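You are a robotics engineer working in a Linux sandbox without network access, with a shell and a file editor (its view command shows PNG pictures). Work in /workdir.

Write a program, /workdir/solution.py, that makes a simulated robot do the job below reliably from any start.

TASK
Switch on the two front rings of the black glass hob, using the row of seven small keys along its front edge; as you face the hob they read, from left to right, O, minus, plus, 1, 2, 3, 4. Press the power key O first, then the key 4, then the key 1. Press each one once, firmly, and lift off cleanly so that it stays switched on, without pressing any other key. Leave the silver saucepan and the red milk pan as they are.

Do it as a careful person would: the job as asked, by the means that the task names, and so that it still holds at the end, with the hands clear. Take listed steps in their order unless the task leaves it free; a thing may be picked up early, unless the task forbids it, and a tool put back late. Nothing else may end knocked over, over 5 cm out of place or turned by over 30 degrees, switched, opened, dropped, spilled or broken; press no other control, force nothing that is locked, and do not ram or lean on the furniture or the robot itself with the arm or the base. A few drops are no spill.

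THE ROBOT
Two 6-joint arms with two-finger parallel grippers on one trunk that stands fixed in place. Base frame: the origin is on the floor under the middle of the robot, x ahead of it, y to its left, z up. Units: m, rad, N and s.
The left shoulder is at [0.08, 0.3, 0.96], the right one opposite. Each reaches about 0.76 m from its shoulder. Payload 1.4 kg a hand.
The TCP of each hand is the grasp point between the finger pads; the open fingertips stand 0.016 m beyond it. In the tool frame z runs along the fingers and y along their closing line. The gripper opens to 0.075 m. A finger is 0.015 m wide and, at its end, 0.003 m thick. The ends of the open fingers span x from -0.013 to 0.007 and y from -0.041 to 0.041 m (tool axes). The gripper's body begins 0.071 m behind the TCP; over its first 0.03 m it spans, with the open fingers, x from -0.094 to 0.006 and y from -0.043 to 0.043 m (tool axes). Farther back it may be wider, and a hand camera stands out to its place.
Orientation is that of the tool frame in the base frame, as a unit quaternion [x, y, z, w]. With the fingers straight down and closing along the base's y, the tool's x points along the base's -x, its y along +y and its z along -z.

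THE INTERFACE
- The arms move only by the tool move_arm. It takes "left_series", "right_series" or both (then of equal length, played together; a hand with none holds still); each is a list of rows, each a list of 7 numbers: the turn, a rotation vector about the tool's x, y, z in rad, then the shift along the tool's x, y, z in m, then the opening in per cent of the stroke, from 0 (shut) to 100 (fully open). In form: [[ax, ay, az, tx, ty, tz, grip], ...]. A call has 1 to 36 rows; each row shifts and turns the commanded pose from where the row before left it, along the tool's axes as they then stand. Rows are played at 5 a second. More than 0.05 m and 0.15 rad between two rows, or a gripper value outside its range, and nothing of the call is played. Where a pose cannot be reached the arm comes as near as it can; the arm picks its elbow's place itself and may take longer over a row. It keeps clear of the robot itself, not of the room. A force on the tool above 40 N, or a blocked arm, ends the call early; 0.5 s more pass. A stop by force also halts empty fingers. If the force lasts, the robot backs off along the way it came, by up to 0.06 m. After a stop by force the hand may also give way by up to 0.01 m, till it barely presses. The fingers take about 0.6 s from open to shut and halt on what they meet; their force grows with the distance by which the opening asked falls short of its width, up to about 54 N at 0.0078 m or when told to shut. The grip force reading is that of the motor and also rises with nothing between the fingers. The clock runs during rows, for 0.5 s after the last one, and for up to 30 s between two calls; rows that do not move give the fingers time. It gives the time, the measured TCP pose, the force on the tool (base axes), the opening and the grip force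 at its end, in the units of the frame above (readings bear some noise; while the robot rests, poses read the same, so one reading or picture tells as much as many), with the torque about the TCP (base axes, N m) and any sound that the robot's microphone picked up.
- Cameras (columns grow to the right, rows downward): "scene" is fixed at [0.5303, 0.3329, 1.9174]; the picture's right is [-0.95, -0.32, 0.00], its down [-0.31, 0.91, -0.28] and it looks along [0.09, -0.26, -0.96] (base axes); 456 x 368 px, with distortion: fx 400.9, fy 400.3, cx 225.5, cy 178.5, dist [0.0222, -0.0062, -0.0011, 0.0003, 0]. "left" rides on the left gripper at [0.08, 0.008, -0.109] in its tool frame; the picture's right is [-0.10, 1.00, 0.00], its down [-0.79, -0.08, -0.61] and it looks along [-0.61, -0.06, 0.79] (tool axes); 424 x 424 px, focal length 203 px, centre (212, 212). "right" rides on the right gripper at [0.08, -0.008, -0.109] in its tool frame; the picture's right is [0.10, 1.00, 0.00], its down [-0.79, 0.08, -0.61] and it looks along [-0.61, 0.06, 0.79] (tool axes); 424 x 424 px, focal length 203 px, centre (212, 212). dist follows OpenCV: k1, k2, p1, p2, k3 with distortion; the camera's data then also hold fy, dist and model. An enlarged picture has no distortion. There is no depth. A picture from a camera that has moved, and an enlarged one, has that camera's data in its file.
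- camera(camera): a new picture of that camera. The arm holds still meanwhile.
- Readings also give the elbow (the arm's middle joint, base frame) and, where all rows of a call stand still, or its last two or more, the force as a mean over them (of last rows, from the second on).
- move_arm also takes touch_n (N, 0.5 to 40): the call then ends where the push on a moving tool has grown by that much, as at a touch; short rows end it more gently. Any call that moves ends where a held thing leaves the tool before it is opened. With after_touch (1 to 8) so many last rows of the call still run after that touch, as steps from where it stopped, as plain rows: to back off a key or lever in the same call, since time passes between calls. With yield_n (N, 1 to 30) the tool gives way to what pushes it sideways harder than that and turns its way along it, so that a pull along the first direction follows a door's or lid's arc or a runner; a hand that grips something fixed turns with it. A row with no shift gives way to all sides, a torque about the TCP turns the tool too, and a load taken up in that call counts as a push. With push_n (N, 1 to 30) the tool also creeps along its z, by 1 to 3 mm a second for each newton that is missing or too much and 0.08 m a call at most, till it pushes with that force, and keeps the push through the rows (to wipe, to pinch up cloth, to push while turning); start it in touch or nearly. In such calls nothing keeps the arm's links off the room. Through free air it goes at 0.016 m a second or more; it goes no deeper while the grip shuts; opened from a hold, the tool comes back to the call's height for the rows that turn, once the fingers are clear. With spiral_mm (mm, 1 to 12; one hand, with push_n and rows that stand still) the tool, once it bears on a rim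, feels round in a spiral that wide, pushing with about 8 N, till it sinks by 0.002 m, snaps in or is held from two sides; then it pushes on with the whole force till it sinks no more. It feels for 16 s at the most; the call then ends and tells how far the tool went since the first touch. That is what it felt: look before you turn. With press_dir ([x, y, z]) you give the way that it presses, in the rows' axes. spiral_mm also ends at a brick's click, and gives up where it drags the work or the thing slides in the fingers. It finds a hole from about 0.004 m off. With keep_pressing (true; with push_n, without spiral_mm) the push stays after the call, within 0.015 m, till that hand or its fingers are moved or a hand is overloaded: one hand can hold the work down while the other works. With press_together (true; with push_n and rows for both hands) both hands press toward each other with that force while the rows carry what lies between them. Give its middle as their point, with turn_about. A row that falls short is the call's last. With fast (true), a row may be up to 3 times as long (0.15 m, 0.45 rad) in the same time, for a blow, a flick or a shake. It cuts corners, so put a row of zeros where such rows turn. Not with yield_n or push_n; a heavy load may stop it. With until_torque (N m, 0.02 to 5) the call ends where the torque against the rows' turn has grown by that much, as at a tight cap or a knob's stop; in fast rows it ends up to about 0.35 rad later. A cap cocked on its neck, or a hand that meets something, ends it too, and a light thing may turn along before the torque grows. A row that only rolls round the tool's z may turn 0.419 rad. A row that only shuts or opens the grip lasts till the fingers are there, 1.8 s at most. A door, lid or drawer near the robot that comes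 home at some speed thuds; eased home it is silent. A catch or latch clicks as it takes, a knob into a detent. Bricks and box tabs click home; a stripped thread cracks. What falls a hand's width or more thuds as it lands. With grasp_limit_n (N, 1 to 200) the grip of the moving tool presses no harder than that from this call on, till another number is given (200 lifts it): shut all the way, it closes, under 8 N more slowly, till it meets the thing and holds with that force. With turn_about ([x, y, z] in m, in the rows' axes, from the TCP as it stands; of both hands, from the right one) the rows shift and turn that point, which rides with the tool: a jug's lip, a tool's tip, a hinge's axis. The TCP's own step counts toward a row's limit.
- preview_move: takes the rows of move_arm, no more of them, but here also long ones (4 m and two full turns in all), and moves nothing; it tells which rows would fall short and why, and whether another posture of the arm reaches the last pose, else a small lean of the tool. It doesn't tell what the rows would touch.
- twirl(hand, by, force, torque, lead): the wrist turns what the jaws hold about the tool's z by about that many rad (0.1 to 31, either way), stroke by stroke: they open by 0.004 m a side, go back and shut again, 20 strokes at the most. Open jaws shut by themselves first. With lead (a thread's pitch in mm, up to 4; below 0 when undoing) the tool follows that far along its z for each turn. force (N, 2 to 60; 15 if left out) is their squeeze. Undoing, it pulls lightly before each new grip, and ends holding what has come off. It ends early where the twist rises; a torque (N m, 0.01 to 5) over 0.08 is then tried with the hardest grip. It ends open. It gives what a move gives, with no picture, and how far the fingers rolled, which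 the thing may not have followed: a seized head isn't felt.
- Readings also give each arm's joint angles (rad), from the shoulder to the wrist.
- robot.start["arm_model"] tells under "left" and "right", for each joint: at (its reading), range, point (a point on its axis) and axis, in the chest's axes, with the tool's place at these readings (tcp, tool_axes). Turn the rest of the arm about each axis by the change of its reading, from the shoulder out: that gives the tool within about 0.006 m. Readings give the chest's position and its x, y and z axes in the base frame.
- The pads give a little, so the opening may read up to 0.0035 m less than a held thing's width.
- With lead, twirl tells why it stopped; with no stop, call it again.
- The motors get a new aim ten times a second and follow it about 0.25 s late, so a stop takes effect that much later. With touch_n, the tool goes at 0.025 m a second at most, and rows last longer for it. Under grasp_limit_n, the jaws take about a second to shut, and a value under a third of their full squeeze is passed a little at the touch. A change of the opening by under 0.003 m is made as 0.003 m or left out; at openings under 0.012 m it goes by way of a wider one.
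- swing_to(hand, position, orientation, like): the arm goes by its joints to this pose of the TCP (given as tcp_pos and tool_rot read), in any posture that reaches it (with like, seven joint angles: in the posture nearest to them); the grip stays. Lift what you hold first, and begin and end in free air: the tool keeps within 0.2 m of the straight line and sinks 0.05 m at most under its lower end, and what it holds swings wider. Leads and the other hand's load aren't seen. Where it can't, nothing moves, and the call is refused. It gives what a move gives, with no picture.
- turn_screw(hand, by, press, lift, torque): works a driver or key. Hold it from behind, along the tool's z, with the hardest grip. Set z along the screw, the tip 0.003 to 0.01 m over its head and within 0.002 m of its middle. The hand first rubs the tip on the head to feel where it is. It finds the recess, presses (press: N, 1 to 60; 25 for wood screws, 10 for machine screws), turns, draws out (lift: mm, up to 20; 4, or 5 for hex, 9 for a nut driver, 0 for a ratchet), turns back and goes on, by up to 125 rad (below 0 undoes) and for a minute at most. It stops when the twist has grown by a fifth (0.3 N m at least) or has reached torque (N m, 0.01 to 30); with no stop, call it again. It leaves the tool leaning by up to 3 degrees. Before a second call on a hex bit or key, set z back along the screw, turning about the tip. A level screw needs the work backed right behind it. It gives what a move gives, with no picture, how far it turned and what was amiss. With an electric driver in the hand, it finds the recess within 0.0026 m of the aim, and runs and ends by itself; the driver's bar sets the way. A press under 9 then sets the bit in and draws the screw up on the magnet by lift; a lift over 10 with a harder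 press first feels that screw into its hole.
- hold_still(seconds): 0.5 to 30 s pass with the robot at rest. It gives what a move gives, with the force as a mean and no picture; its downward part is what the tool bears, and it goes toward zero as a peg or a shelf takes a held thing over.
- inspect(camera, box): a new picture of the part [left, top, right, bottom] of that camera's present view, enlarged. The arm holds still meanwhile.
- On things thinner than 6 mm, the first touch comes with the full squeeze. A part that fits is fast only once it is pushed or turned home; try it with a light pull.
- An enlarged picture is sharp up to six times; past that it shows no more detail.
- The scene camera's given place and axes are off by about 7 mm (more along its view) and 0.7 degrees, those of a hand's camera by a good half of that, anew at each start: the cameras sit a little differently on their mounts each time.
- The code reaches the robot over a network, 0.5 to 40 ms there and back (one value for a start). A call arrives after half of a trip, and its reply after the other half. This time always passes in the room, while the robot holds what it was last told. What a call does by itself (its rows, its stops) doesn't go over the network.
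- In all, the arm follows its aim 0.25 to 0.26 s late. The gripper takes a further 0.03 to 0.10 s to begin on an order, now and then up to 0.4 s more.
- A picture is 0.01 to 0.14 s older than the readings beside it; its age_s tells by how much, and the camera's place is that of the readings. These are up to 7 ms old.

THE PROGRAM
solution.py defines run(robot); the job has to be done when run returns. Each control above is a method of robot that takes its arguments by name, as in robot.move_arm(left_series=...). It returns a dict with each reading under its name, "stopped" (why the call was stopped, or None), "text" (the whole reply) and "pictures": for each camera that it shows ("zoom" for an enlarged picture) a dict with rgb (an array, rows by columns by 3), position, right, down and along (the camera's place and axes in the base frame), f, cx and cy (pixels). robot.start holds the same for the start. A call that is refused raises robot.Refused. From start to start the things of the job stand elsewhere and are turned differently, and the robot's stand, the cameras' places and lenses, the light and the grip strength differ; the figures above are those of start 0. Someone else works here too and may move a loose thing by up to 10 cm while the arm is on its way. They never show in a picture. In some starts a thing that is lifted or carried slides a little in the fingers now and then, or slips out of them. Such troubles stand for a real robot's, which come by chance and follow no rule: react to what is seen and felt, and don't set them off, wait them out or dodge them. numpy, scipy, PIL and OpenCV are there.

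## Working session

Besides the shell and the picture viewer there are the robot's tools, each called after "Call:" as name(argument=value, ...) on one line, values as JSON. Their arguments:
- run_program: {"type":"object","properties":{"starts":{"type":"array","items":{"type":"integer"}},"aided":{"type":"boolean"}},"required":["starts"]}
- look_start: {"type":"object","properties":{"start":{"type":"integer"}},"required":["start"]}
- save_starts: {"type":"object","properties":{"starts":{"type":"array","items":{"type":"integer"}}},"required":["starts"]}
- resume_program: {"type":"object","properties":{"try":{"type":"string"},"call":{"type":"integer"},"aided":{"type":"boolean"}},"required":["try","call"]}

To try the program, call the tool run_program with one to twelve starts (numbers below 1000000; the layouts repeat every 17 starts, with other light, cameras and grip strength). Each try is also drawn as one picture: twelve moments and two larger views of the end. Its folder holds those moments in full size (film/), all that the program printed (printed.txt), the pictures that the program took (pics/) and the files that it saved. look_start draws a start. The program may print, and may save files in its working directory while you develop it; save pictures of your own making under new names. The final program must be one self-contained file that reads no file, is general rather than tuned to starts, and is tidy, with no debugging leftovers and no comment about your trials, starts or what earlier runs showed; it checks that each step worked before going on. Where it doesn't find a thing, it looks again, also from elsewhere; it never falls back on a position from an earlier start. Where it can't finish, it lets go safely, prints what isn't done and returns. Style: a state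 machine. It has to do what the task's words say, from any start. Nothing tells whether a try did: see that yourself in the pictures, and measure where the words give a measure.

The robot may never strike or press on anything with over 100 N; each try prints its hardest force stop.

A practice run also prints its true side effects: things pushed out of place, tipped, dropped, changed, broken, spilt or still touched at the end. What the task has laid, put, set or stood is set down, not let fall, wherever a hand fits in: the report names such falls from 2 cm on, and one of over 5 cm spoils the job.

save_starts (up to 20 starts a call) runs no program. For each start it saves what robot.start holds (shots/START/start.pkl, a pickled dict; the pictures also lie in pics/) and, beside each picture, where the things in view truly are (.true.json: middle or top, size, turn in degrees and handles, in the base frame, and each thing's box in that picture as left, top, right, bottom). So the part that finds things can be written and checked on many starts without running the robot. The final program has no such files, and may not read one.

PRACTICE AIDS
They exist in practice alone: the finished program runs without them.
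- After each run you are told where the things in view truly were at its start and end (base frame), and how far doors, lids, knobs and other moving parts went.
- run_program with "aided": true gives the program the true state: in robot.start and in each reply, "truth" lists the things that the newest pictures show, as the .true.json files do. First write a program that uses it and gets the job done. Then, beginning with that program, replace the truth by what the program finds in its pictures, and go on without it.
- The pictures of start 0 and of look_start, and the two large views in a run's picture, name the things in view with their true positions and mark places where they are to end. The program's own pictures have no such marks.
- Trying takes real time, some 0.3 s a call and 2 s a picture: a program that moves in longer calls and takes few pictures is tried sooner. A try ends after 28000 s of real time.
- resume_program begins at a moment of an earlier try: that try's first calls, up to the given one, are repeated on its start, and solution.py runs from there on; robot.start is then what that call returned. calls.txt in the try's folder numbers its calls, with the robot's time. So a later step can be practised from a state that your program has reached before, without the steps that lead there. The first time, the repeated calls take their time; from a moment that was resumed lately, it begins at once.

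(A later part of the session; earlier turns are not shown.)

Call:
run_program(starts=[120,121,122,123,125,130,131,132,133,134,135])

```text
start 120: the program ran to its end; ended at 79 s after 69 calls; force stops 0; side effects: none; picture: runs/015_start120/film.png
truly, at the start (base frame, m): hob power key middle [0.504, 0.308, 0.911], slid to -0.0 (shut 0.0, open 0.002); hob four zone key middle [0.504, 0.048, 0.911], slid to -0.0 (shut 0.0, open 0.002); hob one zone key middle [0.504, 0.168, 0.911], slid to -0.0 (shut 0.0, open 0.002); hob two zone key middle [0.504, 0.128, 0.911], slid to -0.0 (shut 0.0, open 0.002); hob three zone key middle [0.504, 0.088, 0.911], slid to -0.0 (shut 0.0, open 0.002); hob plus key middle [0.504, 0.228, 0.911], slid to -0.0 (shut 0.0, open 0.002); hob minus key middle [0.504, 0.268, 0.911], slid to -0.0 (shut 0.0, open 0.002); milk pan middle [0.66, 0.016, 0.962], turned -1.0 degrees; saucepan middle [0.704, 0.236, 0.97], turned -16.0 degrees; oven function knob middle [0.448, 0.326, 0.8], turned to -0.0 degrees (shut 0.0, open 180.0); oven temperature knob middle [0.448, 0.028, 0.8], turned to -0.0 degrees (shut 0.0, open 260.0); fridge door middle [0.477, -0.615, 1.065], turned to 0.0 degrees (shut 0.0, open 100.0); oven door middle [0.467, 0.178, 0.509], turned to -0.0 degrees (shut 0.0, open 86.0)
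truly, at the end (base frame, m): hob power key middle [0.504, 0.308, 0.911], slid to -0.0 (shut 0.0, open 0.002); hob four zone key middle [0.504, 0.048, 0.911], slid to -0.0 (shut 0.0, open 0.002); hob one zone key middle [0.504, 0.168, 0.911], slid to -0.0 (shut 0.0, open 0.002); hob two zone key middle [0.504, 0.128, 0.911], slid to -0.0 (shut 0.0, open 0.002); hob three zone key middle [0.504, 0.088, 0.911], slid to -0.0 (shut 0.0, open 0.002); hob plus key middle [0.504, 0.228, 0.911], slid to -0.0 (shut 0.0, open 0.002); hob minus key middle [0.504, 0.268, 0.911], slid to -0.0 (shut 0.0, open 0.002); milk pan middle [0.66, 0.016, 0.962], turned -1.0 degrees; saucepan middle [0.704, 0.236, 0.97], turned -16.0 degrees; oven function knob middle [0.448, 0.326, 0.8], turned to -0.0 degrees (shut 0.0, open 180.0); fridge door middle [0.477, -0.615, 1.065], turned to 0.0 degrees (shut 0.0, open 100.0); oven temperature knob middle [0.448, 0.028, 0.8], turned to -0.0 degrees (shut 0.0, open 260.0)
truly, parts that move: hob power key slides from 0 (shut) to 2 (open) mm: -0 at the start, -0 to 1.1 on the way, -0 at the end; hob four zone key slides from 0 (shut) to 2 (open) mm: -0 at the start, -0 to 1.3 on the way, -0 at the end; hob one zone key slides from 0 (shut) to 2 (open) mm: -0 at the start, -0 to 1.4 on the way, -0 at the end; hob two zone key slides from 0 (shut) to 2 (open) mm: -0 at the start, -0 to -0 on the way, -0 at the end; hob three zone key slides from 0 (shut) to 2 (open) mm: -0 at the start, -0 to -0 on the way, -0 at the end; hob plus key slides from 0 (shut) to 2 (open) mm: -0 at the start, -0 to -0 on the way, -0 at the end; hob minus key slides from 0 (shut) to 2 (open) mm: -0 at the start, -0 to -0 on the way, -0 at the end; oven function knob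 turns from 0 (shut) to 180 (open) degrees: -0 at the start, -0 to -0 on the way, -0 at the end
key O clicked
key 4 clicked
ring 4 glows
key 1 clicked
ring 1 glows
done: both front rings are on and the hands are clear

start 121: the program ran to its end; ended at 90 s after 70 calls; force stops 0; side effects: none; picture: runs/015_start121/film.png
truly, at the start (base frame, m): hob power key middle [0.604, 0.258, 0.911], slid to -0.0 (shut 0.0, open 0.002); hob four zone key middle [0.604, -0.002, 0.911], slid to -0.0 (shut 0.0, open 0.002); hob one zone key middle [0.604, 0.118, 0.911], slid to -0.0 (shut 0.0, open 0.002); hob two zone key middle [0.604, 0.078, 0.911], slid to -0.0 (shut 0.0, open 0.002); hob three zone key middle [0.604, 0.038, 0.911], slid to -0.0 (shut 0.0, open 0.002); hob plus key middle [0.604, 0.178, 0.911], slid to -0.0 (shut 0.0, open 0.002); hob minus key middle [0.604, 0.218, 0.911], slid to -0.0 (shut 0.0, open 0.002); milk pan middle [0.701, -0.044, 0.962], turned -177.0 degrees; saucepan middle [0.735, 0.194, 0.97], turned 179.0 degrees; oven function knob middle [0.548, 0.276, 0.8], turned to -0.0 degrees (shut 0.0, open 180.0); oven temperature knob middle [0.548, -0.022, 0.8], turned to -0.0 degrees (shut 0.0, open 260.0); white tub middle [0.375, 0.635, 0.92], turned 0.0 degrees; lid middle [0.375, 0.635, 0.935], turned 0.0 degrees; oven door middle [0.567, 0.128, 0.509], turned to -0.0 degrees (shut 0.0, open 86.0); fridge door middle [0.577, -0.665, 1.065], turned to 0.0 degrees (shut 0.0, open 100.0); oven manual middle [0.785, 0.515, 0.915], turned 42.0 degrees
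truly, at the end (base frame, m): hob power key middle [0.604, 0.258, 0.911], slid to -0.0 (shut 0.0, open 0.002); hob four zone key middle [0.604, -0.002, 0.911], slid to -0.0 (shut 0.0, open 0.002); hob one zone key middle [0.604, 0.118, 0.911], slid to -0.0 (shut 0.0, open 0.002); hob two zone key middle [0.604, 0.078, 0.911], slid to -0.0 (shut 0.0, open 0.002); hob three zone key middle [0.604, 0.038, 0.911], slid to -0.0 (shut 0.0, open 0.002); hob plus key middle [0.604, 0.178, 0.911], slid to -0.0 (shut 0.0, open 0.002); hob minus key middle [0.604, 0.218, 0.911], slid to -0.0 (shut 0.0, open 0.002); milk pan middle [0.701, -0.044, 0.962], turned -177.0 degrees; saucepan middle [0.735, 0.194, 0.97], turned 179.0 degrees; lid middle [0.375, 0.635, 0.935], turned 0.0 degrees; oven function knob middle [0.548, 0.276, 0.8], turned to -0.0 degrees (shut 0.0, open 180.0); white tub middle [0.375, 0.635, 0.92], turned 0.0 degrees
truly, parts that move: hob power key slides from 0 (shut) to 2 (open) mm: -0 at the start, -0 to 1.2 on the way, -0 at the end; hob four zone key slides from 0 (shut) to 2 (open) mm: -0 at the start, -0 to 1.1 on the way, -0 at the end; hob one zone key slides from 0 (shut) to 2 (open) mm: -0 at the start, -0 to 1.2 on the way, -0 at the end; hob two zone key slides from 0 (shut) to 2 (open) mm: -0 at the start, -0 to -0 on the way, -0 at the end; hob three zone key slides from 0 (shut) to 2 (open) mm: -0 at the start, -0 to -0 on the way, -0 at the end; hob plus key slides from 0 (shut) to 2 (open) mm: -0 at the start, -0 to -0 on the way, -0 at the end; hob minus key slides from 0 (shut) to 2 (open) mm: -0 at the start, -0 to -0 on the way, -0 at the end; oven function knob turns from 0 (shut) to 180 (open) degrees: -0 at the start, -0 to -0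 on the way, -0 at the end
key O clicked
key 4 clicked
ring 4 glows
key 1 clicked
ring 1 glows
done: both front rings are on and the hands are clear

start 122: the program ran to its end; ended at 61 s after 74 calls; force stops 0; side effects: none; picture: runs/015_start122/film.png
truly, at the start (base frame, m): hob power key middle [0.554, 0.258, 0.911], slid to -0.0 (shut 0.0, open 0.002); hob four zone key middle [0.554, -0.002, 0.911], slid to -0.0 (shut 0.0, open 0.002); hob one zone key middle [0.554, 0.118, 0.911], slid to -0.0 (shut 0.0, open 0.002); hob two zone key middle [0.554, 0.078, 0.911], slid to -0.0 (shut 0.0, open 0.002); hob three zone key middle [0.554, 0.038, 0.911], slid to -0.0 (shut 0.0, open 0.002); hob plus key middle [0.554, 0.178, 0.911], slid to -0.0 (shut 0.0, open 0.002); hob minus key middle [0.554, 0.218, 0.911], slid to -0.0 (shut 0.0, open 0.002); milk pan middle [0.674, -0.043, 0.962], turned 27.0 degrees; saucepan middle [0.798, 0.256, 0.97], turned 0.0 degrees; oven function knob middle [0.498, 0.276, 0.8], turned to -0.0 degrees (shut 0.0, open 180.0); oven temperature knob middle [0.498, -0.022, 0.8], turned to -0.0 degrees (shut 0.0, open 260.0); white tub middle [0.325, 0.635, 0.92], turned 0.0 degrees; lid middle [0.325, 0.635, 0.935], turned 0.0 degrees; oven manual middle [0.735, 0.515, 0.915], turned 42.0 degrees; fridge door middle [0.527, -0.665, 1.065], turned to 0.0 degrees (shut 0.0, open 100.0); oven door middle [0.517, 0.128, 0.509], turned to -0.0 degrees (shut 0.0, open 86.0)
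truly, at the end (base frame, m): hob power key middle [0.554, 0.258, 0.911], slid to -0.0 (shut 0.0, open 0.002); hob four zone key middle [0.554, -0.002, 0.911], slid to -0.0 (shut 0.0, open 0.002); hob one zone key middle [0.554, 0.118, 0.911], slid to -0.0 (shut 0.0, open 0.002); hob two zone key middle [0.554, 0.078, 0.911], slid to -0.0 (shut 0.0, open 0.002); hob three zone key middle [0.554, 0.038, 0.911], slid to -0.0 (shut 0.0, open 0.002); hob plus key middle [0.554, 0.178, 0.911], slid to -0.0 (shut 0.0, open 0.002); hob minus key middle [0.554, 0.218, 0.911], slid to -0.0 (shut 0.0, open 0.002); milk pan middle [0.674, -0.043, 0.962], turned 27.0 degrees; saucepan middle [0.798, 0.256, 0.97], turned 0.0 degrees; oven function knob middle [0.498, 0.276, 0.8], turned to -0.0 degrees (shut 0.0, open 180.0); lid middle [0.325, 0.635, 0.935], turned 0.0 degrees; white tub middle [0.325, 0.635, 0.92], turned 0.0 degrees; oven temperature knob middle [0.498, -0.022, 0.8], turned to -0.0 degrees (shut 0.0, open 260.0); fridge door middle [0.527, -0.665, 1.065], turned to 0.0 degrees (shut 0.0, open 100.0)
truly, parts that move: hob power key slides from 0 (shut) to 2 (open) mm: -0 at the start, -0 to -0 on the way, -0 at the end; hob four zone key slides from 0 (shut) to 2 (open) mm: -0 at the start, -0 to -0 on the way, -0 at the end; hob one zone key slides from 0 (shut) to 2 (open) mm: -0 at the start, -0 to -0 on the way, -0 at the end; hob two zone key slides from 0 (shut) to 2 (open) mm: -0 at the start, -0 to -0 on the way, -0 at the end; hob three zone key slides from 0 (shut) to 2 (open) mm: -0 at the start, -0 to -0 on the way, -0 at the end; hob plus key slides from 0 (shut) to 2 (open) mm: -0 at the start, -0 to -0 on the way, -0 at the end; hob minus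 key slides from 0 (shut) to 2 (open) mm: -0 at the start, -0 to -0 on the way, -0 at the end; oven function knob turns from 0 (shut) to 180 (open) degrees: -0 at the start, -0 to -0 on the way, -0 at the end
close_in: the hand camera does not make out key O
close_in: the hand camera does not make out key O
close_in: the hand camera does not make out key O
close_in: the hand camera does not make out key O
close_in: the hand camera does not make out key O
close_in: the hand camera does not make out key O
NOT DONE: keys not pressed: O, 4, 1

start 123: the program ran to its end; ended at 119 s after 92 calls; force stops 0; side effects: none; picture: runs/015_start123/film.png
truly, at the start (base frame, m): hob power key middle [0.604, 0.308, 0.911], slid to -0.0 (shut 0.0, open 0.002); hob four zone key middle [0.604, 0.048, 0.911], slid to -0.0 (shut 0.0, open 0.002); hob one zone key middle [0.604, 0.168, 0.911], slid to -0.0 (shut 0.0, open 0.002); hob two zone key middle [0.604, 0.128, 0.911], slid to -0.0 (shut 0.0, open 0.002); hob three zone key middle [0.604, 0.088, 0.911], slid to -0.0 (shut 0.0, open 0.002); hob plus key middle [0.604, 0.228, 0.911], slid to -0.0 (shut 0.0, open 0.002); hob minus key middle [0.604, 0.268, 0.911], slid to -0.0 (shut 0.0, open 0.002); milk pan middle [0.862, 0.041, 0.962], turned 3.0 degrees; saucepan middle [0.851, 0.26, 0.97], turned -13.0 degrees; oven function knob middle [0.548, 0.326, 0.8], turned to -0.0 degrees (shut 0.0, open 180.0); oven temperature knob middle [0.548, 0.028, 0.8], turned to -0.0 degrees (shut 0.0, open 260.0); white tub middle [0.375, 0.685, 0.92], turned 0.0 degrees; lid middle [0.375, 0.685, 0.935], turned 0.0 degrees; fridge door middle [0.577, -0.615, 1.065], turned to 0.0 degrees (shut 0.0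, open 100.0); oven door middle [0.567, 0.178, 0.509], turned to -0.0 degrees (shut 0.0, open 86.0)
truly, at the end (base frame, m): hob power key middle [0.604, 0.308, 0.911], slid to -0.0 (shut 0.0, open 0.002); hob four zone key middle [0.604, 0.048, 0.911], slid to -0.0 (shut 0.0, open 0.002); hob one zone key middle [0.604, 0.168, 0.911], slid to -0.0 (shut 0.0, open 0.002); hob two zone key middle [0.604, 0.128, 0.911], slid to -0.0 (shut 0.0, open 0.002); hob three zone key middle [0.604, 0.088, 0.911], slid to -0.0 (shut 0.0, open 0.002); hob plus key middle [0.604, 0.228, 0.911], slid to -0.0 (shut 0.0, open 0.002); hob minus key middle [0.604, 0.268, 0.911], slid to -0.0 (shut 0.0, open 0.002); milk pan middle [0.862, 0.041, 0.962], turned 3.0 degrees; saucepan middle [0.851, 0.26, 0.97], turned -13.0 degrees; oven function knob middle [0.548, 0.326, 0.8], turned to -0.0 degrees (shut 0.0, open 180.0); lid middle [0.375, 0.685, 0.935], turned 0.0 degrees; white tub middle [0.375, 0.685, 0.92], turned 0.0 degrees; fridge door middle [0.577, -0.615, 1.065], turned to 0.0 degrees (shut 0.0, open 100.0)
truly, parts that move: hob power key slides from 0 (shut) to 2 (open) mm: -0 at the start, -0 to 1.4 on the way, -0 at the end; hob four zone key slides from 0 (shut) to 2 (open) mm: -0 at the start, -0 to 1.2 on the way, -0 at the end; hob one zone key slides from 0 (shut) to 2 (open) mm: -0 at the start, -0 to 1.2 on the way, -0 at the end; hob two zone key slides from 0 (shut) to 2 (open) mm: -0 at the start, -0 to -0 on the way, -0 at the end; hob three zone key slides from 0 (shut) to 2 (open) mm: -0 at the start, -0 to -0 on the way, -0 at the end; hob plus key slides from 0 (shut) to 2 (open) mm: -0 at the start, -0 to -0 on the way, -0 at the end; hob minus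 key slides from 0 (shut) to 2 (open) mm: -0 at the start, -0 to -0 on the way, -0 at the end; oven function knob turns from 0 (shut) to 180 (open) degrees: -0 at the start, -0 to -0 on the way, -0 at the end
press: key O did not click
key O clicked
key 4 clicked
ring 4 glows
key 1 clicked
ring 1 glows
done: both front rings are on and the hands are clear

start 125: the program ran to its end; ended at 81 s after 69 calls; force stops 0; side effects: none; picture: runs/015_start125/film.png
truly, at the start (base frame, m): hob power key middle [0.554, 0.308, 0.911], slid to -0.0 (shut 0.0, open 0.002); hob four zone key middle [0.554, 0.048, 0.911], slid to -0.0 (shut 0.0, open 0.002); hob one zone key middle [0.554, 0.168, 0.911], slid to -0.0 (shut 0.0, open 0.002); hob two zone key middle [0.554, 0.128, 0.911], slid to -0.0 (shut 0.0, open 0.002); hob three zone key middle [0.554, 0.088, 0.911], slid to -0.0 (shut 0.0, open 0.002); hob plus key middle [0.554, 0.228, 0.911], slid to -0.0 (shut 0.0, open 0.002); hob minus key middle [0.554, 0.268, 0.911], slid to -0.0 (shut 0.0, open 0.002); milk pan middle [0.806, -0.016, 0.962], turned -16.0 degrees; saucepan middle [0.714, 0.259, 0.97], turned -176.0 degrees; oven function knob middle [0.498, 0.326, 0.8], turned to -0.0 degrees (shut 0.0, open 180.0); oven temperature knob middle [0.498, 0.028, 0.8], turned to -0.0 degrees (shut 0.0, open 260.0); fridge door middle [0.527, -0.615, 1.065], turned to 0.0 degrees (shut 0.0, open 100.0); white tub middle [0.325, 0.685, 0.92], turned 0.0 degrees; lid middle [0.325, 0.685, 0.935], turned 0.0 degrees; oven door middle [0.517, 0.178, 0.509], turned to -0.0 degrees (shut 0.0, open 86.0); oven manual middle [0.735, 0.565, 0.915], turned 42.0 degrees
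truly, at the end (base frame, m): hob power key middle [0.554, 0.308, 0.911], slid to -0.0 (shut 0.0, open 0.002); hob four zone key middle [0.554, 0.048, 0.911], slid to -0.0 (shut 0.0, open 0.002); hob one zone key middle [0.554, 0.168, 0.911], slid to -0.0 (shut 0.0, open 0.002); hob two zone key middle [0.554, 0.128, 0.911], slid to -0.0 (shut 0.0, open 0.002); hob three zone key middle [0.554, 0.088, 0.911], slid to -0.0 (shut 0.0, open 0.002); hob plus key middle [0.554, 0.228, 0.911], slid to -0.0 (shut 0.0, open 0.002); hob minus key middle [0.554, 0.268, 0.911], slid to -0.0 (shut 0.0, open 0.002); milk pan middle [0.806, -0.016, 0.962], turned -16.0 degrees; saucepan middle [0.714, 0.259, 0.97], turned -176.0 degrees; oven function knob middle [0.498, 0.326, 0.8], turned to -0.0 degrees (shut 0.0, open 180.0); fridge door middle [0.527, -0.615, 1.065], turned to 0.0 degrees (shut 0.0, open 100.0); lid middle [0.325, 0.685, 0.935], turned 0.0 degrees; white tub middle [0.325, 0.685, 0.92], turned 0.0 degrees; oven temperature knob middle [0.498, 0.028, 0.8], turned to -0.0 degrees (shut 0.0, open 260.0)
truly, parts that move: hob power key slides from 0 (shut) to 2 (open) mm: -0 at the start, -0 to 1.3 on the way, -0 at the end; hob four zone key slides from 0 (shut) to 2 (open) mm: -0 at the start, -0 to 1.3 on the way, -0 at the end; hob one zone key slides from 0 (shut) to 2 (open) mm: -0 at the start, -0 to 1.3 on the way, -0 at the end; hob two zone key slides from 0 (shut) to 2 (open) mm: -0 at the start, -0 to -0 on the way, -0 at the end; hob three zone key slides from 0 (shut) to 2 (open) mm: -0 at the start, -0 to -0 on the way, -0 at the end; hob plus key slides from 0 (shut) to 2 (open) mm: -0 at the start, -0 to -0 on the way, -0 at the end; hob minus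 key slides from 0 (shut) to 2 (open) mm: -0 at the start, -0 to -0 on the way, -0 at the end; oven function knob turns from 0 (shut) to 180 (open) degrees: -0 at the start, -0 to -0 on the way, -0 at the end
key O clicked
key 4 clicked
ring 4 glows
key 1 clicked
ring 1 glows
done: both front rings are on and the hands are clear

start 130: the program ran to its end; ended at 100 s after 75 calls; force stops 0; side effects: none; picture: runs/015_start130/film.png
truly, at the start (base frame, m): hob power key middle [0.604, 0.208, 0.911], slid to -0.0 (shut 0.0, open 0.002); hob four zone key middle [0.604, -0.052, 0.911], slid to -0.0 (shut 0.0, open 0.002); hob one zone key middle [0.604, 0.068, 0.911], slid to -0.0 (shut 0.0, open 0.002); hob two zone key middle [0.604, 0.028, 0.911], slid to -0.0 (shut 0.0, open 0.002); hob three zone key middle [0.604, -0.012, 0.911], slid to -0.0 (shut 0.0, open 0.002); hob plus key middle [0.604, 0.128, 0.911], slid to -0.0 (shut 0.0, open 0.002); hob minus key middle [0.604, 0.168, 0.911], slid to -0.0 (shut 0.0, open 0.002); milk pan middle [0.861, -0.074, 0.962], turned 15.0 degrees; saucepan middle [0.828, 0.159, 0.97], turned 8.0 degrees; oven function knob middle [0.548, 0.226, 0.8], turned to -0.0 degrees (shut 0.0, open 180.0); white tub middle [0.375, 0.585, 0.92], turned 0.0 degrees; oven temperature knob middle [0.548, -0.073, 0.8], turned to -0.0 degrees (shut 0.0, open 260.0); lid middle [0.375, 0.585, 0.935], turned 0.0 degrees; oven manual middle [0.785, 0.465, 0.915], turned 42.0 degrees; pan cupboard door middle [0.303, 0.49, 0.508], turned to 0.0 degrees (shut 0.0, open 100.0)
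truly, at the end (base frame, m): hob power key middle [0.604, 0.208, 0.911], slid to -0.0 (shut 0.0, open 0.002); hob four zone key middle [0.604, -0.052, 0.911], slid to -0.0 (shut 0.0, open 0.002); hob one zone key middle [0.604, 0.068, 0.911], slid to -0.0 (shut 0.0, open 0.002); hob two zone key middle [0.604, 0.028, 0.911], slid to -0.0 (shut 0.0, open 0.002); hob three zone key middle [0.604, -0.012, 0.911], slid to -0.0 (shut 0.0, open 0.002); hob plus key middle [0.604, 0.128, 0.911], slid to -0.0 (shut 0.0, open 0.002); hob minus key middle [0.604, 0.168, 0.911], slid to -0.0 (shut 0.0, open 0.002); milk pan middle [0.861, -0.074, 0.962], turned 15.0 degrees; saucepan middle [0.828, 0.159, 0.97], turned 8.0 degrees; lid middle [0.375, 0.585, 0.935], turned 0.0 degrees; white tub middle [0.375, 0.585, 0.92], turned 0.0 degrees; oven function knob middle [0.548, 0.226, 0.8], turned to -0.0 degrees (shut 0.0, open 180.0); oven temperature knob middle [0.548, -0.073, 0.8], turned to -0.0 degrees (shut 0.0, open 260.0)
truly, parts that move: hob power key slides from 0 (shut) to 2 (open) mm: -0 at the start, -0 to 1.4 on the way, -0 at the end; hob four zone key slides from 0 (shut) to 2 (open) mm: -0 at the start, -0 to 1.2 on the way, -0 at the end; hob one zone key slides from 0 (shut) to 2 (open) mm: -0 at the start, -0 to 1.2 on the way, -0 at the end; hob two zone key slides from 0 (shut) to 2 (open) mm: -0 at the start, -0 to -0 on the way, -0 at the end; hob three zone key slides from 0 (shut) to 2 (open) mm: -0 at the start, -0 to -0 on the way, -0 at the end; hob plus key slides from 0 (shut) to 2 (open) mm: -0 at the start, -0 to -0 on the way, -0 at the end; hob minus key slides from 0 (shut) to 2 (open) mm: -0 at the start, -0 to -0 on the way, -0 at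 the end; oven function knob turns from 0 (shut) to 180 (open) degrees: -0 at the start, -0 to -0 on the way, -0 at the end
key O clicked
key 4 clicked
ring 4 glows
key 1 clicked
ring 1 glows
done: both front rings are on and the hands are clear

start 131: the program ran to its end; ended at 86 s after 73 calls; force stops 0; side effects: none; picture: runs/015_start131/film.png
truly, at the start (base frame, m): hob power key middle [0.504, 0.258, 0.911], slid to -0.0 (shut 0.0, open 0.002); hob four zone key middle [0.504, -0.002, 0.911], slid to -0.0 (shut 0.0, open 0.002); hob one zone key middle [0.504, 0.118, 0.911], slid to -0.0 (shut 0.0, open 0.002); hob two zone key middle [0.504, 0.078, 0.911], slid to -0.0 (shut 0.0, open 0.002); hob three zone key middle [0.504, 0.038, 0.911], slid to -0.0 (shut 0.0, open 0.002); hob plus key middle [0.504, 0.178, 0.911], slid to -0.0 (shut 0.0, open 0.002); hob minus key middle [0.504, 0.218, 0.911], slid to -0.0 (shut 0.0, open 0.002); milk pan middle [0.76, -0.066, 0.962], turned -2.0 degrees; saucepan middle [0.665, 0.211, 0.97], turned -7.0 degrees; oven function knob middle [0.448, 0.276, 0.8], turned to -0.0 degrees (shut 0.0, open 180.0); oven temperature knob middle [0.448, -0.022, 0.8], turned to -0.0 degrees (shut 0.0, open 260.0); white tub middle [0.275, 0.635, 0.92], turned 0.0 degrees; lid middle [0.275, 0.635, 0.935], turned 0.0 degrees; fridge door middle [0.477, -0.665, 1.065], turned to 0.0 degrees (shut 0.0, open 100.0); oven manual middle [0.685, 0.515, 0.915], turned 42.0 degrees; oven door middle [0.467, 0.128, 0.509], turned to -0.0 degrees (shut 0.0, open 86.0)
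truly, at the end (base frame, m): hob power key middle [0.504, 0.258, 0.911], slid to -0.0 (shut 0.0, open 0.002); hob four zone key middle [0.504, -0.002, 0.911], slid to -0.0 (shut 0.0, open 0.002); hob one zone key middle [0.504, 0.118, 0.911], slid to -0.0 (shut 0.0, open 0.002); hob two zone key middle [0.504, 0.078, 0.911], slid to -0.0 (shut 0.0, open 0.002); hob three zone key middle [0.504, 0.038, 0.911], slid to -0.0 (shut 0.0, open 0.002); hob plus key middle [0.504, 0.178, 0.911], slid to -0.0 (shut 0.0, open 0.002); hob minus key middle [0.504, 0.218, 0.911], slid to -0.0 (shut 0.0, open 0.002); milk pan middle [0.76, -0.066, 0.962], turned -2.0 degrees; saucepan middle [0.665, 0.211, 0.97], turned -7.0 degrees; oven function knob middle [0.448, 0.276, 0.8], turned to -0.0 degrees (shut 0.0, open 180.0); lid middle [0.275, 0.635, 0.935], turned 0.0 degrees; white tub middle [0.275, 0.635, 0.92], turned 0.0 degrees; oven temperature knob middle [0.448, -0.022, 0.8], turned to -0.0 degrees (shut 0.0, open 260.0); fridge door middle [0.477, -0.665, 1.065], turned to 0.0 degrees (shut 0.0, open 100.0)
truly, parts that move: hob power key slides from 0 (shut) to 2 (open) mm: -0 at the start, -0 to 1.1 on the way, -0 at the end; hob four zone key slides from 0 (shut) to 2 (open) mm: -0 at the start, -0 to 1.3 on the way, -0 at the end; hob one zone key slides from 0 (shut) to 2 (open) mm: -0 at the start, -0 to 1.3 on the way, -0 at the end; hob two zone key slides from 0 (shut) to 2 (open) mm: -0 at the start, -0 to -0 on the way, -0 at the end; hob three zone key slides from 0 (shut) to 2 (open) mm: -0 at the start, -0 to -0 on the way, -0 at the end; hob plus key slides from 0 (shut) to 2 (open) mm: -0 at the start, -0 to -0 on the way, -0 at the end; hob minus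 key slides from 0 (shut) to 2 (open) mm: -0 at the start, -0 to -0 on the way, -0 at the end; oven function knob turns from 0 (shut) to 180 (open) degrees: -0 at the start, -0 to -0 on the way, -0 at the end
key O clicked
key 4 clicked
ring 4 glows
key 1 clicked
ring 1 glows
done: both front rings are on and the hands are clear

start 132: the program ran to its end; ended at 83 s after 69 calls; force stops 0; side effects: none; picture: runs/015_start132/film.png
truly, at the start (base frame, m): hob power key middle [0.554, 0.258, 0.911], slid to -0.0 (shut 0.0, open 0.002); hob four zone key middle [0.554, -0.002, 0.911], slid to -0.0 (shut 0.0, open 0.002); hob one zone key middle [0.554, 0.118, 0.911], slid to -0.0 (shut 0.0, open 0.002); hob two zone key middle [0.554, 0.078, 0.911], slid to -0.0 (shut 0.0, open 0.002); hob three zone key middle [0.554, 0.038, 0.911], slid to -0.0 (shut 0.0, open 0.002); hob plus key middle [0.554, 0.178, 0.911], slid to -0.0 (shut 0.0, open 0.002); hob minus key middle [0.554, 0.218, 0.911], slid to -0.0 (shut 0.0, open 0.002); milk pan middle [0.75, -0.04, 0.962], turned -61.0 degrees; saucepan middle [0.65, 0.236, 0.97], turned -178.0 degrees; oven function knob middle [0.498, 0.276, 0.8], turned to -0.0 degrees (shut 0.0, open 180.0); oven temperature knob middle [0.498, -0.022, 0.8], turned to -0.0 degrees (shut 0.0, open 260.0); oven manual middle [0.735, 0.515, 0.915], turned 42.0 degrees; fridge door middle [0.527, -0.665, 1.065], turned to 0.0 degrees (shut 0.0, open 100.0); oven door middle [0.517, 0.128, 0.509], turned to -0.0 degrees (shut 0.0, open 86.0)
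truly, at the end (base frame, m): hob power key middle [0.554, 0.258, 0.911], slid to -0.0 (shut 0.0, open 0.002); hob four zone key middle [0.554, -0.002, 0.911], slid to -0.0 (shut 0.0, open 0.002); hob one zone key middle [0.554, 0.118, 0.911], slid to -0.0 (shut 0.0, open 0.002); hob two zone key middle [0.554, 0.078, 0.911], slid to -0.0 (shut 0.0, open 0.002); hob three zone key middle [0.554, 0.038, 0.911], slid to -0.0 (shut 0.0, open 0.002); hob plus key middle [0.554, 0.178, 0.911], slid to -0.0 (shut 0.0, open 0.002); hob minus key middle [0.554, 0.218, 0.911], slid to -0.0 (shut 0.0, open 0.002); milk pan middle [0.75, -0.04, 0.962], turned -61.0 degrees; saucepan middle [0.65, 0.236, 0.97], turned -178.0 degrees; oven function knob middle [0.498, 0.276, 0.8], turned to -0.0 degrees (shut 0.0, open 180.0); oven temperature knob middle [0.498, -0.022, 0.8], turned to -0.0 degrees (shut 0.0, open 260.0); fridge door middle [0.527, -0.665, 1.065], turned to 0.0 degrees (shut 0.0, open 100.0)
truly, parts that move: hob power key slides from 0 (shut) to 2 (open) mm: -0 at the start, -0 to 1.3 on the way, -0 at the end; hob four zone key slides from 0 (shut) to 2 (open) mm: -0 at the start, -0 to 1.2 on the way, -0 at the end; hob one zone key slides from 0 (shut) to 2 (open) mm: -0 at the start, -0 to 1.4 on the way, -0 at the end; hob two zone key slides from 0 (shut) to 2 (open) mm: -0 at the start, -0 to -0 on the way, -0 at the end; hob three zone key slides from 0 (shut) to 2 (open) mm: -0 at the start, -0 to -0 on the way, -0 at the end; hob plus key slides from 0 (shut) to 2 (open) mm: -0 at the start, -0 to -0 on the way, -0 at the end; hob minus key slides from 0 (shut) to 2 (open) mm: -0 at the start, -0 to -0 on the way, -0 at the end; oven function knob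 turns from 0 (shut) to 180 (open) degrees: -0 at the start, -0 to -0 on the way, -0 at the end
key O clicked
key 4 clicked
ring 4 glows
key 1 clicked
ring 1 glows
done: both front rings are on and the hands are clear

start 133: the program ran to its end; ended at 78 s after 68 calls; force stops 0; side effects: none; picture: runs/015_start133/film.png
truly, at the start (base frame, m): hob power key middle [0.504, 0.258, 0.911], slid to -0.0 (shut 0.0, open 0.002); hob four zone key middle [0.504, -0.002, 0.911], slid to -0.0 (shut 0.0, open 0.002); hob one zone key middle [0.504, 0.118, 0.911], slid to -0.0 (shut 0.0, open 0.002); hob two zone key middle [0.504, 0.078, 0.911], slid to -0.0 (shut 0.0, open 0.002); hob three zone key middle [0.504, 0.038, 0.911], slid to -0.0 (shut 0.0, open 0.002); hob plus key middle [0.504, 0.178, 0.911], slid to -0.0 (shut 0.0, open 0.002); hob minus key middle [0.504, 0.218, 0.911], slid to -0.0 (shut 0.0, open 0.002); milk pan middle [0.665, 0.01, 0.962], turned -176.0 degrees; saucepan middle [0.626, 0.232, 0.97], turned -177.0 degrees; oven function knob middle [0.448, 0.276, 0.8], turned to -0.0 degrees (shut 0.0, open 180.0); oven temperature knob middle [0.448, -0.022, 0.8], turned to -0.0 degrees (shut 0.0, open 260.0); white tub middle [0.275, 0.635, 0.92], turned 0.0 degrees; lid middle [0.275, 0.635, 0.935], turned 0.0 degrees; fridge door middle [0.477, -0.665, 1.065], turned to 0.0 degrees (shut 0.0, open 100.0); oven manual middle [0.685, 0.515, 0.915], turned 42.0 degrees; oven door middle [0.467, 0.128, 0.509], turned to -0.0 degrees (shut 0.0, open 86.0)
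truly, at the end (base frame, m): hob power key middle [0.504, 0.258, 0.911], slid to -0.0 (shut 0.0, open 0.002); hob four zone key middle [0.504, -0.002, 0.911], slid to -0.0 (shut 0.0, open 0.002); hob one zone key middle [0.504, 0.118, 0.911], slid to -0.0 (shut 0.0, open 0.002); hob two zone key middle [0.504, 0.078, 0.911], slid to -0.0 (shut 0.0, open 0.002); hob three zone key middle [0.504, 0.038, 0.911], slid to -0.0 (shut 0.0, open 0.002); hob plus key middle [0.504, 0.178, 0.911], slid to -0.0 (shut 0.0, open 0.002); hob minus key middle [0.504, 0.218, 0.911], slid to -0.0 (shut 0.0, open 0.002); milk pan middle [0.665, 0.01, 0.962], turned -176.0 degrees; saucepan middle [0.626, 0.232, 0.97], turned -177.0 degrees; oven function knob middle [0.448, 0.276, 0.8], turned to -0.0 degrees (shut 0.0, open 180.0); lid middle [0.275, 0.635, 0.935], turned 0.0 degrees; white tub middle [0.275, 0.635, 0.92], turned 0.0 degrees; fridge door middle [0.477, -0.665, 1.065], turned to 0.0 degrees (shut 0.0, open 100.0); oven temperature knob middle [0.448, -0.022, 0.8], turned to -0.0 degrees (shut 0.0, open 260.0)
truly, parts that move: hob power key slides from 0 (shut) to 2 (open) mm: -0 at the start, -0 to 1.1 on the way, -0 at the end; hob four zone key slides from 0 (shut) to 2 (open) mm: -0 at the start, -0 to 1.3 on the way, -0 at the end; hob one zone key slides from 0 (shut) to 2 (open) mm: -0 at the start, -0 to 1.4 on the way, -0 at the end; hob two zone key slides from 0 (shut) to 2 (open) mm: -0 at the start, -0 to -0 on the way, -0 at the end; hob three zone key slides from 0 (shut) to 2 (open) mm: -0 at the start, -0 to -0 on the way, -0 at the end; hob plus key slides from 0 (shut) to 2 (open) mm: -0 at the start, -0 to -0 on the way, -0 at the end; hob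 minus key slides from 0 (shut) to 2 (open) mm: -0 at the start, -0 to -0 on the way, -0 at the end; oven function knob turns from 0 (shut) to 180 (open) degrees: -0 at the start, -0 to -0 on the way, -0 at the end
key O clicked
key 4 clicked
ring 4 glows
key 1 clicked
ring 1 glows
done: both front rings are on and the hands are clear

start 134: the program ran to its end; ended at 70 s after 74 calls; force stops 0; side effects: none; picture: runs/015_start134/film.png
truly, at the start (base frame, m): hob power key middle [0.554, 0.258, 0.911], slid to -0.0 (shut 0.0, open 0.002); hob four zone key middle [0.554, -0.002, 0.911], slid to -0.0 (shut 0.0, open 0.002); hob one zone key middle [0.554, 0.118, 0.911], slid to -0.0 (shut 0.0, open 0.002); hob two zone key middle [0.554, 0.078, 0.911], slid to -0.0 (shut 0.0, open 0.002); hob three zone key middle [0.554, 0.038, 0.911], slid to -0.0 (shut 0.0, open 0.002); hob plus key middle [0.554, 0.178, 0.911], slid to -0.0 (shut 0.0, open 0.002); hob minus key middle [0.554, 0.218, 0.911], slid to -0.0 (shut 0.0, open 0.002); milk pan middle [0.689, -0.054, 0.962], turned -161.0 degrees; saucepan middle [0.721, 0.207, 0.97], turned -4.0 degrees; oven function knob middle [0.498, 0.276, 0.8], turned to -0.0 degrees (shut 0.0, open 180.0); oven temperature knob middle [0.498, -0.022, 0.8], turned to -0.0 degrees (shut 0.0, open 260.0); white tub middle [0.325, 0.635, 0.92], turned 0.0 degrees; lid middle [0.325, 0.635, 0.935], turned 0.0 degrees; oven manual middle [0.735, 0.515, 0.915], turned 42.0 degrees; fridge door middle [0.527, -0.665, 1.065], turned to 0.0 degrees (shut 0.0, open 100.0); oven door middle [0.517, 0.128, 0.509], turned to -0.0 degrees (shut 0.0, open 86.0)
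truly, at the end (base frame, m): hob power key middle [0.554, 0.258, 0.911], slid to -0.0 (shut 0.0, open 0.002); hob four zone key middle [0.554, -0.002, 0.911], slid to -0.0 (shut 0.0, open 0.002); hob one zone key middle [0.554, 0.118, 0.911], slid to -0.0 (shut 0.0, open 0.002); hob two zone key middle [0.554, 0.078, 0.911], slid to -0.0 (shut 0.0, open 0.002); hob three zone key middle [0.554, 0.038, 0.911], slid to -0.0 (shut 0.0, open 0.002); hob plus key middle [0.554, 0.178, 0.911], slid to -0.0 (shut 0.0, open 0.002); hob minus key middle [0.554, 0.218, 0.911], slid to -0.0 (shut 0.0, open 0.002); milk pan middle [0.689, -0.054, 0.962], turned -161.0 degrees; saucepan middle [0.721, 0.207, 0.97], turned -4.0 degrees; oven function knob middle [0.498, 0.276, 0.8], turned to -0.0 degrees (shut 0.0, open 180.0); lid middle [0.325, 0.635, 0.935], turned 0.0 degrees; white tub middle [0.325, 0.635, 0.92], turned 0.0 degrees; oven temperature knob middle [0.498, -0.022, 0.8], turned to -0.0 degrees (shut 0.0, open 260.0); fridge door middle [0.527, -0.665, 1.065], turned to 0.0 degrees (shut 0.0, open 100.0)
truly, parts that move: hob power key slides from 0 (shut) to 2 (open) mm: -0 at the start, -0 to -0 on the way, -0 at the end; hob four zone key slides from 0 (shut) to 2 (open) mm: -0 at the start, -0 to -0 on the way, -0 at the end; hob one zone key slides from 0 (shut) to 2 (open) mm: -0 at the start, -0 to -0 on the way, -0 at the end; hob two zone key slides from 0 (shut) to 2 (open) mm: -0 at the start, -0 to -0 on the way, -0 at the end; hob three zone key slides from 0 (shut) to 2 (open) mm: -0 at the start, -0 to -0 on the way, -0 at the end; hob plus key slides from 0 (shut) to 2 (open) mm: -0 at the start, -0 to -0 on the way, -0 at the end; hob minus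 key slides from 0 (shut) to 2 (open) mm: -0 at the start, -0 to -0 on the way, -0 at the end; oven function knob turns from 0 (shut) to 180 (open) degrees: -0 at the start, -0 to -0 on the way, -0 at the end
close_in: the hand camera does not make out key O
close_in: the hand camera does not make out key O
close_in: the hand camera does not make out key O
close_in: the hand camera does not make out key O
close_in: the hand camera does not make out key O
close_in: the hand camera does not make out key O
NOT DONE: keys not pressed: O, 4, 1

start 135: the program ran to its end; ended at 79 s after 68 calls; force stops 0; side effects: none; picture: runs/015_start135/film.png
truly, at the start (base frame, m): hob power key middle [0.504, 0.258, 0.911], slid to -0.0 (shut 0.0, open 0.002); hob four zone key middle [0.504, -0.002, 0.911], slid to -0.0 (shut 0.0, open 0.002); hob one zone key middle [0.504, 0.118, 0.911], slid to -0.0 (shut 0.0, open 0.002); hob two zone key middle [0.504, 0.078, 0.911], slid to -0.0 (shut 0.0, open 0.002); hob three zone key middle [0.504, 0.038, 0.911], slid to -0.0 (shut 0.0, open 0.002); hob plus key middle [0.504, 0.178, 0.911], slid to -0.0 (shut 0.0, open 0.002); hob minus key middle [0.504, 0.218, 0.911], slid to -0.0 (shut 0.0, open 0.002); milk pan middle [0.745, -0.077, 0.962], turned -6.0 degrees; saucepan middle [0.748, 0.256, 0.97], turned 0.0 degrees; oven function knob middle [0.448, 0.276, 0.8], turned to -0.0 degrees (shut 0.0, open 180.0); oven temperature knob middle [0.448, -0.022, 0.8], turned to -0.0 degrees (shut 0.0, open 260.0); fridge door middle [0.477, -0.665, 1.065], turned to 0.0 degrees (shut 0.0, open 100.0); oven manual middle [0.685, 0.515, 0.915], turned 42.0 degrees; oven door middle [0.467, 0.128, 0.509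], turned to -0.0 degrees (shut 0.0, open 86.0)
truly, at the end (base frame, m): hob power key middle [0.504, 0.258, 0.911], slid to -0.0 (shut 0.0, open 0.002); hob four zone key middle [0.504, -0.002, 0.911], slid to -0.0 (shut 0.0, open 0.002); hob one zone key middle [0.504, 0.118, 0.911], slid to -0.0 (shut 0.0, open 0.002); hob two zone key middle [0.504, 0.078, 0.911], slid to -0.0 (shut 0.0, open 0.002); hob three zone key middle [0.504, 0.038, 0.911], slid to -0.0 (shut 0.0, open 0.002); hob plus key middle [0.504, 0.178, 0.911], slid to -0.0 (shut 0.0, open 0.002); hob minus key middle [0.504, 0.218, 0.911], slid to -0.0 (shut 0.0, open 0.002); milk pan middle [0.745, -0.077, 0.962], turned -6.0 degrees; saucepan middle [0.748, 0.256, 0.97], turned 0.0 degrees; oven function knob middle [0.448, 0.276, 0.8], turned to -0.0 degrees (shut 0.0, open 180.0); fridge door middle [0.477, -0.665, 1.065], turned to 0.0 degrees (shut 0.0, open 100.0); oven temperature knob middle [0.448, -0.022, 0.8], turned to -0.0 degrees (shut 0.0, open 260.0)
truly, parts that move: hob power key slides from 0 (shut) to 2 (open) mm: -0 at the start, -0 to 1.3 on the way, -0 at the end; hob four zone key slides from 0 (shut) to 2 (open) mm: -0 at the start, -0 to 1.4 on the way, -0 at the end; hob one zone key slides from 0 (shut) to 2 (open) mm: -0 at the start, -0 to 1.3 on the way, -0 at the end; hob two zone key slides from 0 (shut) to 2 (open) mm: -0 at the start, -0 to -0 on the way, -0 at the end; hob three zone key slides from 0 (shut) to 2 (open) mm: -0 at the start, -0 to -0 on the way, -0 at the end; hob plus key slides from 0 (shut) to 2 (open) mm: -0 at the start, -0 to -0 on the way, -0 at the end; hob minus key slides from 0 (shut) to 2 (open) mm: -0 at the start, -0 to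 -0 on the way, -0 at the end; oven function knob turns from 0 (shut) to 180 (open) degrees: -0 at the start, -0 to -0 on the way, -0 at the end
key O clicked
key 4 clicked
ring 4 glows
key 1 clicked
ring 1 glows
done: both front rings are on and the hands are clear
```

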